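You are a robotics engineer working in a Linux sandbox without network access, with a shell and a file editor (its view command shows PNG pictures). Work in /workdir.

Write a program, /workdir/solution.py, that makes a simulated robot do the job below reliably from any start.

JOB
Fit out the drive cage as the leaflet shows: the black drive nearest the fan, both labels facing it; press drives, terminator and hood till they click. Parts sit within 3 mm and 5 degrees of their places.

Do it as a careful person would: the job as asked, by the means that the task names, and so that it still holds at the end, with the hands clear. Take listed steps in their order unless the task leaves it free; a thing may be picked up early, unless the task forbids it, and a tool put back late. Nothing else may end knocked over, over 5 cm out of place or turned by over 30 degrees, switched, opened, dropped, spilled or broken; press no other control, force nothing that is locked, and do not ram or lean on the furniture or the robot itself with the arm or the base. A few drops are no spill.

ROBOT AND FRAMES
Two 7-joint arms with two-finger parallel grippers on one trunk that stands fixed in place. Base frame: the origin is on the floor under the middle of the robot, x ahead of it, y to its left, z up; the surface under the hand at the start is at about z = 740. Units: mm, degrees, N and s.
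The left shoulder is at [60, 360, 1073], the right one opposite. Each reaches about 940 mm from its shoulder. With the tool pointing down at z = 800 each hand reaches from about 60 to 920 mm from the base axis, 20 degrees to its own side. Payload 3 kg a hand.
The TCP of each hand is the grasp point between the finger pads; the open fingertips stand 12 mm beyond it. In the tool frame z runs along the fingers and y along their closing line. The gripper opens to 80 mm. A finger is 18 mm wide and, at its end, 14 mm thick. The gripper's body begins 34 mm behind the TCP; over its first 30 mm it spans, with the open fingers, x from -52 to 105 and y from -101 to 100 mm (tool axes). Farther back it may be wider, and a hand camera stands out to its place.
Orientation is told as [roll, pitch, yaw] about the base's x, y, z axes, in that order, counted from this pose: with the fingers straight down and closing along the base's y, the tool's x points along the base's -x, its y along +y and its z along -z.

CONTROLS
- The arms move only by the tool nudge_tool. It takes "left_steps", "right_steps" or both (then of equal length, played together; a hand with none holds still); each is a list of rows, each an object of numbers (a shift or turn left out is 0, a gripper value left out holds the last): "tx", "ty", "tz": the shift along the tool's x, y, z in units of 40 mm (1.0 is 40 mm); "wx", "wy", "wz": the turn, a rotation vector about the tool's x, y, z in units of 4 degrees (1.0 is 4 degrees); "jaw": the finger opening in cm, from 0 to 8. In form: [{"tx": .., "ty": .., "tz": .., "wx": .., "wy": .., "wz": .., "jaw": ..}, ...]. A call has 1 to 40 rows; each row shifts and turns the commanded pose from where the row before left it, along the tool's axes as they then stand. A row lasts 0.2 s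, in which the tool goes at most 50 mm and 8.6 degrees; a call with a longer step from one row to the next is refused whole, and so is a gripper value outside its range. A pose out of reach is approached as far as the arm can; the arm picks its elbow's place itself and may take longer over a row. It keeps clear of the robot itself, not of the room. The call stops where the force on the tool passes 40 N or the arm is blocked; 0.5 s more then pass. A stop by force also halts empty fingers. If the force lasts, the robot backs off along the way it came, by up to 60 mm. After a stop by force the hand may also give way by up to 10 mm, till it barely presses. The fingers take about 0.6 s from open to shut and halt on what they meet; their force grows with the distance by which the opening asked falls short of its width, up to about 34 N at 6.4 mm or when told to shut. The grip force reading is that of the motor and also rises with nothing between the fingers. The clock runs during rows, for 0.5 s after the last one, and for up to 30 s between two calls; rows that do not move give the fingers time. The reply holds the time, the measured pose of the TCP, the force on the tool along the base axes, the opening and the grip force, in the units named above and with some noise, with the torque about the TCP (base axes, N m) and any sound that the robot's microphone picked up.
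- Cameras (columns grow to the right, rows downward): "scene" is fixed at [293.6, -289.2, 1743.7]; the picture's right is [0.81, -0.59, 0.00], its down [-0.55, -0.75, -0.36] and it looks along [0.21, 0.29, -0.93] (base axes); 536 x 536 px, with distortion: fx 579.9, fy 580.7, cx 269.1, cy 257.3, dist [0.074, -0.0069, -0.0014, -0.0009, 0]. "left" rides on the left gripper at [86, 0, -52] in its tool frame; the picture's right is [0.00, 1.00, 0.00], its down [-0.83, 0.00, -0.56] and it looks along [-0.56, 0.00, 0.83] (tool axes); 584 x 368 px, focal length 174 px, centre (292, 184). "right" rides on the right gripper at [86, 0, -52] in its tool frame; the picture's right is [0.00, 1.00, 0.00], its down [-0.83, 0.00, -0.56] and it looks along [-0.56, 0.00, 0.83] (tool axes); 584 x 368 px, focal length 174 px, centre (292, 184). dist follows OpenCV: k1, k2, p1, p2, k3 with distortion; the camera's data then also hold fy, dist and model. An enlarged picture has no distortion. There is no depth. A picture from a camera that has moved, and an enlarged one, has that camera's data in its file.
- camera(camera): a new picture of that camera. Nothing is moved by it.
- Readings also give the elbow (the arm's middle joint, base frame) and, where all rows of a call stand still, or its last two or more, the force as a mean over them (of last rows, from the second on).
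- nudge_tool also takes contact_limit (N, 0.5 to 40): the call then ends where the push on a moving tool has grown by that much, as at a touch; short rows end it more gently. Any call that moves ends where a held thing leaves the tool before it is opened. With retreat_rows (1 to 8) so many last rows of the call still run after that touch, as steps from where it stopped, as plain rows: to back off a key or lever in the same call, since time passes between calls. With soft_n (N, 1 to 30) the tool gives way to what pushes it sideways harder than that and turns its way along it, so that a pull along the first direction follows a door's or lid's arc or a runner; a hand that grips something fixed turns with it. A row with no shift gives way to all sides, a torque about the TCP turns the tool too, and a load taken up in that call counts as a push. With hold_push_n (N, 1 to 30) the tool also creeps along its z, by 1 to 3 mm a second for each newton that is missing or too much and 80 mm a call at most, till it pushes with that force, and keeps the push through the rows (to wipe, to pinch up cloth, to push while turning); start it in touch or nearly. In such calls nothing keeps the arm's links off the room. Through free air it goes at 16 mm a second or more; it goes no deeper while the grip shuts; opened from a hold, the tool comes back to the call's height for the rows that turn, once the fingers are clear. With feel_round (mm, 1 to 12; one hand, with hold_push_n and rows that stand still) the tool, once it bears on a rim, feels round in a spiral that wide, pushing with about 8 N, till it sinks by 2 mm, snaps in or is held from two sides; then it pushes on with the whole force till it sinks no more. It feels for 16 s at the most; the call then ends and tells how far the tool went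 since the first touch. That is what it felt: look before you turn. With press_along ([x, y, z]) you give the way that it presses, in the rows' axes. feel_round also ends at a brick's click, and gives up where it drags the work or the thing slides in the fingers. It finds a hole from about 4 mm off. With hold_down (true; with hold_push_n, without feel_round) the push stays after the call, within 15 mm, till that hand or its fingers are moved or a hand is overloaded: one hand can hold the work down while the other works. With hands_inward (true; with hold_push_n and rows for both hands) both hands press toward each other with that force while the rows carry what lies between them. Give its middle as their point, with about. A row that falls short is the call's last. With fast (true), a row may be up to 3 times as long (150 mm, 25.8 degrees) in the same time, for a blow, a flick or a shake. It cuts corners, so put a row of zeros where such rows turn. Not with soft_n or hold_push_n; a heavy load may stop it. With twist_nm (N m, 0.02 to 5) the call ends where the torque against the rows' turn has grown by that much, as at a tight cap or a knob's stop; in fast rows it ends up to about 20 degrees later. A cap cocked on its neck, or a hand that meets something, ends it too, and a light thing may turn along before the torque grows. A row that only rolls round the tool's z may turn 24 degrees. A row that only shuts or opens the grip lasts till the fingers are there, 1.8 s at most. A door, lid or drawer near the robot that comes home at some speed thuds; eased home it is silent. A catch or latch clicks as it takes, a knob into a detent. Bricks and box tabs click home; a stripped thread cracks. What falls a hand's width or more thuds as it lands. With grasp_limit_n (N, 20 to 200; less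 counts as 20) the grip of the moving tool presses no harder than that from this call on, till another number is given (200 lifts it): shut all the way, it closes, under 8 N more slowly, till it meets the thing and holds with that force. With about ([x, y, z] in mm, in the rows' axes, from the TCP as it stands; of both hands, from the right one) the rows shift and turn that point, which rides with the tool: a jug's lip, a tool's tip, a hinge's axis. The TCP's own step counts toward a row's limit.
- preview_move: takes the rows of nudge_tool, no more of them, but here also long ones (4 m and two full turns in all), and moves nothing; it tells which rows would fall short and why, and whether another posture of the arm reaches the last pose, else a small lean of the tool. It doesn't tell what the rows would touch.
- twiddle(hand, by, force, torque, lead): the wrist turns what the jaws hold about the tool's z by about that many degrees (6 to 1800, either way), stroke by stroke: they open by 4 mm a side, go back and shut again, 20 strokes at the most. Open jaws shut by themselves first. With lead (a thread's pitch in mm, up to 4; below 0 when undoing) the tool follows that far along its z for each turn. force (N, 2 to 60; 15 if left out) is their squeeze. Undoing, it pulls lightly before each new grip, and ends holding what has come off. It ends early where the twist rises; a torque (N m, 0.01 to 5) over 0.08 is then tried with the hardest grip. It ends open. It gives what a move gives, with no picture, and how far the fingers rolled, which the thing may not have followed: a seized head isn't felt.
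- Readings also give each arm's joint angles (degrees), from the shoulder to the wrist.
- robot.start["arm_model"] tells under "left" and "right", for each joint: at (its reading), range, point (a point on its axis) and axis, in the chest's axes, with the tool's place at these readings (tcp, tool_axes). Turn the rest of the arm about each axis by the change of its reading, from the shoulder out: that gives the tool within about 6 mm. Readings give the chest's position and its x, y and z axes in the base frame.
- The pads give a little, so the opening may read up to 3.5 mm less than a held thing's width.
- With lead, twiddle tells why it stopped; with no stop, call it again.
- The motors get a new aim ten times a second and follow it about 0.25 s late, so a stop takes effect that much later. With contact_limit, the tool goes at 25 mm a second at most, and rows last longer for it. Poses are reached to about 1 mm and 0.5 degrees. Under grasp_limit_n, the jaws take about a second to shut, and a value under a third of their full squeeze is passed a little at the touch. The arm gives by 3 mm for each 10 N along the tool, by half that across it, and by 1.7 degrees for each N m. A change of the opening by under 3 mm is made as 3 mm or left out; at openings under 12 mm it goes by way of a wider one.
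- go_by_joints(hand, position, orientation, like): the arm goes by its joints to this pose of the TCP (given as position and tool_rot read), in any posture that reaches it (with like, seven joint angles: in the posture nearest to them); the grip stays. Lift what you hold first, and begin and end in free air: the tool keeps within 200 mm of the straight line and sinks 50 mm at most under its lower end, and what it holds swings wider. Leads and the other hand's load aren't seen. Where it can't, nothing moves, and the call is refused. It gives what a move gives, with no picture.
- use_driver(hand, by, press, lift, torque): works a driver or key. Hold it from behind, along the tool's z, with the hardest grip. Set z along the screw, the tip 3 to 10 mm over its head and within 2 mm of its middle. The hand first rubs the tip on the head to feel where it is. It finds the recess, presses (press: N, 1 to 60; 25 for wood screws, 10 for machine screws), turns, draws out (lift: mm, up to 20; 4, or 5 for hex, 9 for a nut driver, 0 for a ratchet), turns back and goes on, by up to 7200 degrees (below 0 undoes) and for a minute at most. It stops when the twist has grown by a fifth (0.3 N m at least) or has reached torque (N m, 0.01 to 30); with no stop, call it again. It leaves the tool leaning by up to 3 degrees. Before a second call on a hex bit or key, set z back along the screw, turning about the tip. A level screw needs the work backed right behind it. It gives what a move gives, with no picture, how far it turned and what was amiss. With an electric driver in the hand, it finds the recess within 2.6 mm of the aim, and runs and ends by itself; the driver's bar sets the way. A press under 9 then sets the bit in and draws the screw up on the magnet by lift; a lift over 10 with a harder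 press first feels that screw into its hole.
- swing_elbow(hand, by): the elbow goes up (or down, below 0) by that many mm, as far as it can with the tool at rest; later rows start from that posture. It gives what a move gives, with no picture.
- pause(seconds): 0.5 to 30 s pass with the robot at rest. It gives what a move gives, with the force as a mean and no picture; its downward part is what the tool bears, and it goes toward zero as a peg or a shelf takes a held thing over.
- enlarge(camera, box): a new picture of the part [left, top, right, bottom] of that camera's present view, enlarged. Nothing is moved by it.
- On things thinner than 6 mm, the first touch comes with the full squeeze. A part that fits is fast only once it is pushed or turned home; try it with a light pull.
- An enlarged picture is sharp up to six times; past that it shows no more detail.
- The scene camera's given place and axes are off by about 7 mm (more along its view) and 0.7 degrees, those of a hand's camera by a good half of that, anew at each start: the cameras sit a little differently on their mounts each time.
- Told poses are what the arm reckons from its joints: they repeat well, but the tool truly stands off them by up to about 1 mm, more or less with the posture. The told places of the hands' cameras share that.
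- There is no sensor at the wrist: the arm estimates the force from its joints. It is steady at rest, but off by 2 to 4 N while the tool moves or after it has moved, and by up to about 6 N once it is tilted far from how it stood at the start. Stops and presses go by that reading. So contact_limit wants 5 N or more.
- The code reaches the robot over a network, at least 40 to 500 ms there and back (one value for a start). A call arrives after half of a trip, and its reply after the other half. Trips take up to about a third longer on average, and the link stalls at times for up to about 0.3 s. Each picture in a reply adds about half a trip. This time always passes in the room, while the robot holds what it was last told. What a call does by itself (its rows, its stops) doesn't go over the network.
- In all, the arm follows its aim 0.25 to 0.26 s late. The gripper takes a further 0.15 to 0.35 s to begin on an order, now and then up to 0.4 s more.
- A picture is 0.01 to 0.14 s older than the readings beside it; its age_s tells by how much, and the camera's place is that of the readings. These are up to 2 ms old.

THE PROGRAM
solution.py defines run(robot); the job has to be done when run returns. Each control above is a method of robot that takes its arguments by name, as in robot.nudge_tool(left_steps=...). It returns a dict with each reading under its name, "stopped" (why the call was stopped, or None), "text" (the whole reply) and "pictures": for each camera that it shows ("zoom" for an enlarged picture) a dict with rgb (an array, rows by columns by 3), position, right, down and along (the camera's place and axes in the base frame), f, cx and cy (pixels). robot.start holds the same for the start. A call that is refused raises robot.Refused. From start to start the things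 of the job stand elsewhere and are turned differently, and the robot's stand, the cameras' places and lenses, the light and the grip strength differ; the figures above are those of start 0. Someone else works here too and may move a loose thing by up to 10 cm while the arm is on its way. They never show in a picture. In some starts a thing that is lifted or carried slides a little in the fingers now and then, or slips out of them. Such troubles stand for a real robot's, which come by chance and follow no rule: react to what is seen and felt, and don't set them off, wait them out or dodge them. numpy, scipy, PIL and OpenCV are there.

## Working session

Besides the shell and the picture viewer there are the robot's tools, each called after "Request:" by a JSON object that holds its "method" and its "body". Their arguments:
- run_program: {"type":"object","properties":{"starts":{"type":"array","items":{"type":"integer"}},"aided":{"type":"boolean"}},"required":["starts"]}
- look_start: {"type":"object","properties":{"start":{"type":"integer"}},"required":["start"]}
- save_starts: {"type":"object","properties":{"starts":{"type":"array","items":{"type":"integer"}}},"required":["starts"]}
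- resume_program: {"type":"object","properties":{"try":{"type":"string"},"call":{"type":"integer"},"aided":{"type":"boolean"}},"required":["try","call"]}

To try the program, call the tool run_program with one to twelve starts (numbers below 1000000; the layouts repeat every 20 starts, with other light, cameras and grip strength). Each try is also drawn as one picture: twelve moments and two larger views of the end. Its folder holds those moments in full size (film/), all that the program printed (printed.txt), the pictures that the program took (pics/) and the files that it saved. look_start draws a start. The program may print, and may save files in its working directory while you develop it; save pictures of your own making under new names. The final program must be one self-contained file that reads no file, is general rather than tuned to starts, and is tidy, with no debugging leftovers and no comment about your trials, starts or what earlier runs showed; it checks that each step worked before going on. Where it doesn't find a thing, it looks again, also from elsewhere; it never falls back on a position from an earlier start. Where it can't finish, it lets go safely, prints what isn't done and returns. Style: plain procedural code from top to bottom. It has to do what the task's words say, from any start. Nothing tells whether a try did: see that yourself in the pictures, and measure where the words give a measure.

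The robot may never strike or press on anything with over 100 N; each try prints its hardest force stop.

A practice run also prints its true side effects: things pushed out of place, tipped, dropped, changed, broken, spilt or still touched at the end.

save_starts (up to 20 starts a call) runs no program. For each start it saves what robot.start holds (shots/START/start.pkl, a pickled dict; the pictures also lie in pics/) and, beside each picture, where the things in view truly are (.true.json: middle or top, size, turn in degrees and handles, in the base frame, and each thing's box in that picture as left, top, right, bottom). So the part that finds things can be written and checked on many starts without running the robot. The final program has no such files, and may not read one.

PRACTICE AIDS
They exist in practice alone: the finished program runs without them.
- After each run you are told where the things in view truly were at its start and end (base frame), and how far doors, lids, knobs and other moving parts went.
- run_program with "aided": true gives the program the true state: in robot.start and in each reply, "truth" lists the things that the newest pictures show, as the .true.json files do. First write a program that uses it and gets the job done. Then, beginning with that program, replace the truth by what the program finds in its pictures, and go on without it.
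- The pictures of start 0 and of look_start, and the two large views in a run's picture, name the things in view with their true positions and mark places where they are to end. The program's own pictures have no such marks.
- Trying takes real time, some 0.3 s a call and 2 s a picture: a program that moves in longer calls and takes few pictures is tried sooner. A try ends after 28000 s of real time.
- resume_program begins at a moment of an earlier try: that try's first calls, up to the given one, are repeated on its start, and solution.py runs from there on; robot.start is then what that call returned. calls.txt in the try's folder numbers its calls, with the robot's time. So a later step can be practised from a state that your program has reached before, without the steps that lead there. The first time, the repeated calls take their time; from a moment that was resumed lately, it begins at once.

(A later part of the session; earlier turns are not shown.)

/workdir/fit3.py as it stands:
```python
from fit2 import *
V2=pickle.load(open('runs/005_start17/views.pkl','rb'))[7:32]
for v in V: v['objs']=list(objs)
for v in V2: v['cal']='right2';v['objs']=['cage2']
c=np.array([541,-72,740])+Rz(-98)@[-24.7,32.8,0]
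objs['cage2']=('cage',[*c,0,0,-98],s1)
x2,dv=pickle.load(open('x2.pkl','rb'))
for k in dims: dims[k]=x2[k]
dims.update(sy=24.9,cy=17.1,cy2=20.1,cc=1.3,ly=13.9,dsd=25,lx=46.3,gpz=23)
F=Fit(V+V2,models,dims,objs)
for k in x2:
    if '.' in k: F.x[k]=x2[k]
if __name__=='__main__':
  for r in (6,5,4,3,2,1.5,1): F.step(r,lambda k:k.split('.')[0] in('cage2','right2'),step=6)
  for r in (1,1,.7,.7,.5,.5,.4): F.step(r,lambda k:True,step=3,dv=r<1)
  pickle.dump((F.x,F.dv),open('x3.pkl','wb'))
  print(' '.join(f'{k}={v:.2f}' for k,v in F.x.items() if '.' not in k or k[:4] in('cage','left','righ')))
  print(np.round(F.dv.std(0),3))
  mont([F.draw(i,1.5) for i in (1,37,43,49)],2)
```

```bash
cd /workdir && ls && cat p1_shapes.py
```

```text
__pycache__
crop.py
dev.py
fit1.py
fit2.py
fit3.py
fit4.py
geo.py
models.py
mont.py
p1_shapes.py
pics
runs
shots
solution.py
start0
t.py
truth.py
v
x1.pkl
x2.pkl
x3.pkl
x4.pkl
"""Fit out the drive cage: rails, silver drive, black drive, fan, filter, terminator, hood.

Every thing is a small set of bevelled blocks. Its pose is found by laying the edges of these blocks on the
edges in the hand cameras' pictures. Poses are 4 x 4 matrices in the base frame; units are mm, degrees and N.
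"""
import itertools

import cv2
import numpy as np
from scipy.spatial.transform import Rotation

# ---------------------------------------------------------------------------------------------- poses


def frame(at=(0, 0, 0), angles=(0, 0, 0)):
    pose = np.eye(4)
    pose[:3, :3] = Rotation.from_euler("xyz", angles, degrees=True).as_matrix()
    pose[:3, 3] = at
    return pose


def twist(step):
    """The pose for a shift and a rotation vector."""
    pose = frame(step[:3])
    pose[:3, :3] = Rotation.from_rotvec(step[3:], degrees=True).as_matrix()
    return pose


def untwist(pose):
    return np.r_[pose[:3, 3], Rotation.from_matrix(pose[:3, :3]).as_rotvec(degrees=True)]


def raised(pose, by):
    return frame((0, 0, by)) @ pose


def carry(pose, points):
    return np.asarray(points, float) @ pose[:3, :3].T + pose[:3, 3]


def unit(vectors):
    return vectors / np.maximum(np.linalg.norm(vectors, axis=-1, keepdims=True), 1e-9)


def wrap(angle):
    return (angle + 180) % 360 - 180


def heading(pose):
    return np.degrees(np.arctan2(pose[1, 0], pose[0, 0]))


inv = np.linalg.inv
DOWN = frame(angles=(0, 180, 0))

# --------------------------------------------------------------------------------------------- shapes

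TABLE = 740.0
GREY, SLATE, CREAM, WHITE = (175, 175, 175), (85, 85, 90), (200, 195, 170), (235, 232, 220)
GREEN, STEEL, ORANGE, BLACK = (55, 100, 70), (105, 145, 180), (215, 110, 55), (50, 50, 52)
SILVER, TEAL, NAVY, PAPER = (200, 200, 205), (65, 155, 140), (80, 105, 165), (250, 248, 240)


def block(x, y, z, colour, bevel=(0, 0, 0, 0), rise=0):
    """A box; over its top `rise` mm the sides at x[0], x[1], y[0] and y[1] draw in by `bevel`."""
    inset = [*(bevel[:2] if x[0] < x[1] else bevel[1::-1]), *(bevel[2:] if y[0] < y[1] else bevel[:1:-1])]
    body = [[*sorted(x), *sorted(y), z[0], z[1] - rise, 0, 0, 0, 0, *colour]]
    return body + ([[*sorted(x), *sorted(y), z[1] - rise, z[1], *inset, *colour]] if rise else [])


def slab(size, z, colour, at=(0, 0)):
    return block(at[0] + np.array([-.5, .5]) * size[0], at[1] + np.array([-.5, .5]) * size[1], z, colour)


def walls(outer, inner, z, colour, at=(0, 0), bevel=0, rise=0):
    (x, y), (a, b), (c, d) = at, np.divide(outer, 2), np.divide(inner, 2)
    blocks = []
    for s in (-1, 1):
        blocks += block((x + s * c, x + s * a), (y - b, y + b), z, colour, (0, bevel, bevel, bevel), rise)
        blocks += block((x - a, x + a), (y + s * d, y + s * b), z, colour, (bevel, bevel, 0, bevel), rise)
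    return blocks


def cage_blocks():
    """The origin is on the table under the middle of the drive well; the fan is towards -y."""
    blocks = slab((220, 178), (0, 6), SLATE, (25, -32)) + slab((111.2, 94), (6, 12), GREEN)
    blocks += walls((117.3, 100), (111.2, 93.8), (6, 144.9), CREAM, bevel=1.3, rise=2)
    blocks += walls((124.2, 107), (116, 99), (133.8, 136.8), CREAM)
    for bay in (-25, 25):
        blocks += walls((64.7, 25.7), (47, 8), (12, 19.2), SLATE, (0, bay + 5.2))
        for s, t in itertools.product((-1, 1), (-1, 1)):
            blocks += block((s * 44.5, s * 55.6), (bay + t * 16.9, bay + t * 19.7), (12, 143.9), SLATE,
                            (0, 0, 1.2, 0), 2)
            blocks += block((s * 44.5, s * 47), (bay + t * 14.4, bay + t * 16.9), (12, 143.9), SLATE,
                            (0, 1.2, 0, 0), 2)
    for s in (-1, 1):
        blocks += block((s * 40.4, s * 43.6), (-50, -93.3), (6, 109.7), SLATE, (1.25, 0, 0, 0), 2)
        for y, bevel in (((-50, -54.6), (0, 1.25)), ((-80.3, -83.5), (1, 1)), ((-90.1, -93.3), (1.25, 0))):
            blocks += block((s * 35.6, s * 40.4), y, (44.7, 109.7), SLATE, (0, 0, *bevel), 2)
    blocks += block((-40.4, 40.4), (-93.3, -50), (39, 44.7), SLATE)
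    blocks += slab((26, 61.8), (6, 11.5), GREEN, (108.2, -87))
    blocks += walls((14.7, 48.9), (8, 42.2), (11.5, 21.5), WHITE, (108.2, -87))
    return blocks + slab((70.3, 13.2), (6, 6.3), WHITE, (0, -108)) + slab((44.2, 8.2), (6, 6.3), WHITE, (108.2, -46.9))


def rail_holder_blocks():
    blocks = slab((210, 180), (0, 9.5), STEEL) + block((-102, 102), (85, 89), (9.5, 26.5), STEEL)
    for x in (-78, -26, 26, 78):
        blocks += walls((14.8, 39.8), (10.4, 35.2), (9.5, 43.6), STEEL, (x, 37.7))
    blocks += walls((87, 32), (82.6, 27.4), (9.5, 23.6), STEEL, (-52, -50.3))
    return blocks + walls((87, 13), (82.6, 8.4), (9.5, 31.4), STEEL, (52, -50.3))


def drive_holder_blocks():
    blocks = slab((200, 250), (0, 9.5), STEEL) + block((-97, 97), (120, 124), (9.5, 26.5), STEEL)
    for y in (25, 85):
        blocks += walls((109, 32.4), (104.6, 28), (9.5, 49.8), STEEL, (-30, y))
    return blocks + walls((16.4, 51), (8, 42), (9.5, 18.7), STEEL, (72.2, -40))


def rail_blocks():
    """The groove opens towards +x."""
    blocks = block((-4, 0), (-13.4, 13.4), (0, 146), ORANGE, (0, 2.2, 1.4, 1.4), 3.6)
    for s in (-1, 1):
        blocks += block((-4, 4), (s * 13.4, s * 16.5), (0, 127.8), ORANGE, (0, 0, 2, 0), 2.3)
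    return blocks


def drive_blocks(colour):
    """The label faces -y; the plug hangs below the origin."""
    return (slab((101.6, 26), (0, 147), colour) + block((-39.1, 39.1), (-13.1, -13), (33.8, 134), PAPER)
            + slab((46, 7), (-7, 0), BLACK, (0, 5.2)))


def solid(blocks):
    """The faces of the blocks as planes, and points along the edges that stand out, with their directions."""
    rows = np.array(blocks, float)
    corners = np.array([[(b[i] + k * (1 - 2 * i) * b[6 + i], b[2 + j] + k * (1 - 2 * j) * b[8 + j], b[4 + k])
                         for k, j, i in itertools.product((0, 1), repeat=3)] for b in rows])
    normals = np.zeros((len(rows), 6, 3))
    for side in range(6):
        normals[:, side, side // 2] = 2 * (side % 2) - 1
    normals[:, :4, 2] = rows[:, 6:10] / (rows[:, 5] - rows[:, 4])[:, None]
    normals = unit(normals)
    shape = dict(normals=normals, offsets=np.einsum("bfc,bkc->bfk", normals, corners).max(2), colours=rows[:, 10:],
                 low=corners.min((0, 1)), high=corners.max((0, 1)))
    points, along = [], []
    for box, (a, bit) in itertools.product(corners, itertools.product(range(8), (1, 2, 4))):
        edge = box[a | bit] - box[a]
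        length = np.linalg.norm(edge)
        if length > 1.2:
            count = max(1, int(length / (1.5 + length / 60)))
            points += [box[a] + edge * (i + .5) / count for i in range(count)]
            along += [edge / length] * count
    points, along = np.array(points), np.array(along)
    u = unit(np.cross(along, (.37, .51, .77)))
    buried = sum(distance(shape, points + .03 * (np.cos(a) * u + np.sin(a) * np.cross(along, u))) < 0
                 for a in np.arange(24) * np.pi / 12)
    return dict(shape, points=points[buried < 12], along=along[buried < 12])


def distance(shape, points):
    """About how far the points lie outside the shape."""
    above = shape["normals"].transpose(1, 0, 2) @ points.T - shape["offsets"].T[:, :, None]
    return above.max(0).min(0)


def gripper(opening):
    """The hand with its camera and fingers, in the tool frame."""
    blocks = (block((-25, 25), (-102, 102), (-105, -35), GREY) + block((-54, -25), (-20, 20), (-80, -45), GREY)
              + block((25, 80), (-6, 6), (-105, -70), GREY) + block((72, 110), (-16, 16), (-88, -49), GREY)
              + slab((100, 100), (-250, -105), GREY) + slab((60, 200), (-148, -105), GREY))
    return solid(blocks + finger_blocks(opening, 0))


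def finger_blocks(opening, margin):
    blocks = []
    for s in (-1, 1):
        pad = s * (opening / 2 - margin / 3)
        blocks += block((-9 - margin, 9 + margin), (pad, s * (opening / 2 + 14.5 + margin)), (-10, 12 + margin), BLACK)
        blocks += block((-10.5 - margin, 10.5 + margin), (pad + s * 6, s * (opening / 2 + 29 + margin)), (-36, -8), GREY,
                        (0, 0, 0, 13), 16)
    return blocks


SHAPES = {
    "cage": solid(cage_blocks()),
    "rail holder": solid(rail_holder_blocks()),
    "drive holder": solid(drive_holder_blocks()),
    "leaflet": solid(block((-210, 210), (-96, 96), (0, 265), PAPER, (0, 0, 190, 0), 264)),
    "rail": solid(rail_blocks()),
    "silver drive": solid(drive_blocks(SILVER)),
    "black drive": solid(drive_blocks(BLACK)),
    "fan": solid(slab((80, 25), (0, 80), BLACK) + slab((29.4, 11.7), (80, 102), BLACK)),
    "filter": solid(slab((80, 6), (0, 80), WHITE) + slab((29.6, 5.7), (80, 102), WHITE)),
    "terminator": solid(slab((15.5, 47.4), (0, 30), TEAL) + slab((6, 40), (-7.5, 0), BLACK)),
    "hood": solid(walls((124, 106.8), (118, 100.8), (0, 32), NAVY) + slab((124, 106.8), (32, 34.5), NAVY)
                  + slab((56.7, 11.7), (34.5, 54), BLACK)),
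}


def kind(name):
    return name.rstrip(" 1234")


def shape_of(name):
    return SHAPES[kind(name)]


def outline(name, pose):
    """The corners of the box round a thing."""
    return carry(pose, list(itertools.product(*zip(shape_of(name)["low"], shape_of(name)["high"]))))
```

```bash
cd /workdir && cat dev.py && cat solution.py && cat mont.py truth.py && cat fit4.py | head -150
```

```text
import numpy as np, cv2, pickle
from scipy.spatial.transform import Rotation as Rot
R0=np.diag([-1.,1,-1])
S={}
def rot(rpy): return Rot.from_euler('xyz',rpy,degrees=True).as_matrix()@R0
def rpy(R): return Rot.from_matrix(R@R0.T).as_euler('xyz',degrees=True)
def Rz(a): return Rot.from_euler('z',a,degrees=True).as_matrix()
def init(robot):
    S['robot']=robot; S['r']=robot.start; S['log']=[]
def keep(r):
    S['r']={**S['r'],**r}; return r
def pose(h): return np.array(S['r'][h+'_position'],float), rot(S['r'][h+'_tool_rot'])
def rows_to(p0,Ra,p1,Rb,step=45,turn=8):
    rv=Rot.from_matrix(Ra.T@Rb).as_rotvec(degrees=True)
    n=int(max(1,np.ceil(np.linalg.norm(p1-p0)/step),np.ceil(np.linalg.norm(rv)/turn)))
    rows=[];R=Ra
    for i in range(n):
        t=R.T@(p1-p0)/n/40; w=rv/n/4
        rows.append(dict(tx=t[0],ty=t[1],tz=t[2],wx=w[0],wy=w[1],wz=w[2]))
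        R=R@Rot.from_rotvec(rv/n,degrees=True).as_matrix()
    return [{k:float(v) for k,v in r.items()} for r in rows]
def nudge(h,rows,**kw):
    return keep(S['robot'].nudge_tool(**{h+'_steps':rows},**kw))
def move(h,p,R=None,jaw=None,step=45,turn=8,**kw):
    p0,Ra=pose(h)
    if R is None: R=Ra
    rows=rows_to(p0,Ra,np.array(p,float),R,step,turn)
    if jaw is not None: rows[0]['jaw']=jaw/10
    for i in range(0,len(rows),40):
        r=nudge(h,rows[i:i+40],**kw)
        if r['stopped']: print('STOP',r['stopped']);break
    return r
def jaw(h,w,**kw): return nudge(h,[dict(jaw=w/10)],**kw)
def show(h,tag=''):
    r=S['r'];print(tag,h,r['time'],r[h+'_position'],r[h+'_tool_rot'],'F',r[h+'_force'],'M',r[h+'_moment'],'w',r[h+'_width'],r[h+'_gripper_force'],r['stopped'])
def campose(h):
    p,R=pose(h)
    C=p+R@np.array([86,0,-52.]); a=np.radians(34.3)
    Rc=R@np.array([[0,1,0],[-np.cos(a),0,-np.sin(a)],[-np.sin(a),0,np.cos(a)]]).T
    return C,Rc
def zoom_at(h,P,z,tag=''):
    C,Rc=campose(h); q=Rc.T@(np.array(P)-C); u,v=292+173.6*q[0]/q[2],184+173.6*q[1]/q[2]
    w,hh=584/z/2,368/z/2
    u=np.clip(u,w,584-w);v=np.clip(v,hh,368-hh)
    r=keep(S['robot'].enlarge(camera=h,box=[float(u-w),float(v-hh),float(u+w),float(v+hh)]))
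    pic=dict(r['pictures']['zoom']);pic['tag']=tag;pic['hand']=h;pic['tcp']=pose(h);pic['truth']=r.get('truth')
    S['log'].append(pic);return pic
def look_from(h,C,target,up=(0,0,1),flip=False):
    """put the camera at C looking at target"""
    C=np.array(C,float);a=np.array(target,float)-C;a/=np.linalg.norm(a)
    d=np.array(up,float);d=d-a*(a@d);d/=np.linalg.norm(d)
    rt=np.cross(d,a)
    Rc=np.array([rt,d,a]).T; b=np.radians(34.3)
    M=np.array([[0,1,0],[-np.cos(b),0,-np.sin(b)],[-np.sin(b),0,np.cos(b)]]).T
    R=Rc@M.T
    return move(h,C-R@np.array([86,0,-52.]),R)
def save(name): pickle.dump(S['log'],open(name,'wb'))
def view(h,P,dist,az,el,z,tag='',yaw=None,tilt=0):
    """camera at distance dist from P, looking along azimuth az, el degrees off vertical; the tool tilts by tilt"""
    P=np.array(P,float)
    d=Rz(az)@np.array([np.sin(np.radians(el)),0,-np.cos(np.radians(el))])
    R=Rz(az if yaw is None else yaw)@rot([0,-tilt,0])
    r=move(h,P-dist*d-R@np.array([86,0,-52.]),R)
    nudge(h,[{'tx':0.0}])
    if z: return zoom_at(h,P,z,tag)
def things(name): return [t for t in S['robot'].start['truth'] if t['name']==name]
import sys; sys.path.insert(0,'/workdir')
from dev import *
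def run(robot):
    init(robot)
    for h,s in (('left',1),('right',-1)):
        p=pose(h)[0];move(h,[p[0],p[1],1150]);move(h,[380,s*500,1150],rot([0,0,s*25]))
    for h,s in (('left',1),('right',-1)):
        for P,T in (([580,s*250,1160],[610,s*280,760]),([600,s*20,1160],[660,-30,760])):
            move(h,P,rot([0,0,0]));nudge(h,[{'tx':0.}])
            r=keep(robot.camera(camera=h));pic=dict(r['pictures'][h]);pic.update(tag='wide',hand=h,tcp=pose(h),truth=r['truth']);S['log'].append(pic)
            zoom_at(h,T,2,'over')
        move(h,[380,s*500,1150],rot([0,0,s*25]))
    print(S['r']['left_joint angles'],S['r']['right_joint angles'])
    save('views.pkl')
import pickle,cv2,numpy as np,sys
def mont(ims,cols,out='v/m.png',sc=1):
    ims=list(ims)
    while len(ims)%cols: ims.append(np.zeros_like(ims[0]))
    m=np.vstack([np.hstack(ims[i:i+cols]) for i in range(0,len(ims),cols)])
    if sc!=1: m=cv2.resize(m,None,fx=sc,fy=sc,interpolation=cv2.INTER_AREA if sc<1 else cv2.INTER_CUBIC)
    cv2.imwrite(out,m)
def gam(im,g=0.7): return (255*(im/255.)**g).astype(np.uint8)
if __name__=='__main__':
    L=pickle.load(open(sys.argv[1],'rb')); idx=eval(sys.argv[2]); cols=int(sys.argv[3]); sc=float(sys.argv[4]) if len(sys.argv)>4 else 1
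    ims=[]
    for i in idx:
        im=gam(cv2.rotate(L[i]['rgb'][:,:,::-1].copy(),cv2.ROTATE_180)); cv2.putText(im,f"{i} {L[i].get('tag','')}",(5,18),0,0.55,(0,255,255),1); ims.append(im)
    mont(ims,cols,sc=sc)
import json,numpy as np
def truth(s):
    d={}
    for c in ['scene','left','right']:
        for t in json.load(open(f'/workdir/shots/{s}/pics/000_{c}.true.json'))['things']: d[(t['name'],tuple(t['centre']))]=t
    return list(d.values())
import pickle
x2=pickle.load(open('x2.pkl','rb'));x2[0]['dso']=4;pickle.dump(x2,open('x2.pkl','wb'))
from fit3 import *
x3,_=pickle.load(open('x3.pkl','rb'))
F.x.update(x3);F.x.update(dsj=7.2,dsd=25,gpdi=8,gpz=23)
if __name__=='__main__':
  for r in (1.5,1.5,1,1,.7,.7,.5,.5,.4): F.step(r,lambda k:True,step=3,dv=True)
  pickle.dump((F.x,F.dv),open('x4.pkl','wb'))
  print(' '.join(f'{k}={v:.2f}' for k,v in F.x.items() if '.' not in k or k[:4] in('cage','left','righ')))
  print(np.round(F.dv,2))
  mont([F.draw(i,1.5) for i in (43,49,17,19,28,30)],2)
```

```bash
cd /workdir && python3 mont.py runs/007_start2/views.pkl 'range(8)' 3 && cp v/m.png v/a.png && python3 mont.py runs/007_start7/views.pkl 'range(8)' 3 && cp v/m.png v/b.png && python3 -c "
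import pickle
L=pickle.load(open('runs/007_start2/views.pkl','rb'))
for k,v in L[1].items():
    if k not in('rgb','truth'): print(k,v)
for t in L[1]['truth']: print(t)
"
```

```text
position [ 493.3  250.7 1213.5]
right [-0.0017  1.     -0.0049]
down [0.826  0.0042 0.5636]
along [ 0.5636 -0.0031 -0.826 ]
f 347.3
cx 266.8
cy 310.4
age_s 0.035
tag over
hand left
tcp (array([ 579.9,  250.2, 1161.4]), array([[-9.99998477e-01,  9.13847620e-06,  1.74530444e-03],
       [-8.47032947e-22,  9.99986292e-01, -5.23596383e-03],
       [-1.74532837e-03, -5.23595586e-03, -9.99984769e-01]]))
{'name': 'drive cage', 'centre': [693.0, -99.0, 812.0], 'size': [220.0, 178.0, 145.0], 'yaw': -84.0, 'tilt': 0, 'foot_top_z': [740.0, 885.0]}
{'name': 'guide rail', 'centre': [708.0, 218.0, 823.0], 'size': [8.0, 33.0, 146.0], 'yaw': 90.0, 'tilt': 0, 'foot_top_z': [750.0, 896.0]}
{'name': 'guide rail', 'centre': [708.0, 166.0, 823.0], 'size': [8.0, 33.0, 146.0], 'yaw': 90.0, 'tilt': 0, 'foot_top_z': [750.0, 896.0]}
{'name': 'guide rail', 'centre': [708.0, 114.0, 823.0], 'size': [8.0, 33.0, 146.0], 'yaw': -90.0, 'tilt': 0, 'foot_top_z': [750.0, 896.0]}
{'name': 'guide rail', 'centre': [708.0, 62.0, 823.0], 'size': [8.0, 33.0, 146.0], 'yaw': -90.0, 'tilt': 0, 'foot_top_z': [750.0, 896.0]}
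{'name': 'fan cassette', 'centre': [620.0, 192.0, 801.0], 'size': [80.0, 25.0, 102.0], 'yaw': -90.0, 'tilt': 0, 'foot_top_z': [750.0, 852.0]}
{'name': 'dust filter', 'centre': [620.0, 88.0, 801.0], 'size': [80.0, 6.0, 102.0], 'yaw': -90.0, 'tilt': 0, 'foot_top_z': [750.0, 852.0]}
{'name': 'silver disk drive', 'centre': [740.0, -354.0, 828.0], 'size': [102.0, 26.0, 154.0], 'yaw': -97.0, 'tilt': 0, 'foot_top_z': [751.0, 905.0]}
{'name': 'black disk drive', 'centre': [681.0, -346.0, 828.0], 'size': [102.0, 26.0, 154.0], 'yaw': -97.0, 'tilt': 0, 'foot_top_z': [751.0, 905.0]}
{'name': 'terminator', 'centre': [605.0, -440.0, 771.0], 'size': [16.0, 48.0, 39.0], 'yaw': -97.0, 'tilt': 0, 'foot_top_z': [752.0, 791.0]}
{'name': 'cage hood', 'centre': [536.0, -333.0, 777.0], 'size': [124.0, 107.0, 54.0], 'yaw': 72.0, 'tilt': 0, 'foot_top_z': [750.0, 804.0]}
{'name': 'rail holder', 'centre': [670.0, 140.0, 762.0], 'size': [210.0, 180.0, 44.0], 'yaw': -90.0, 'tilt': 0, 'foot_top_z': [740.0, 784.0]}
```

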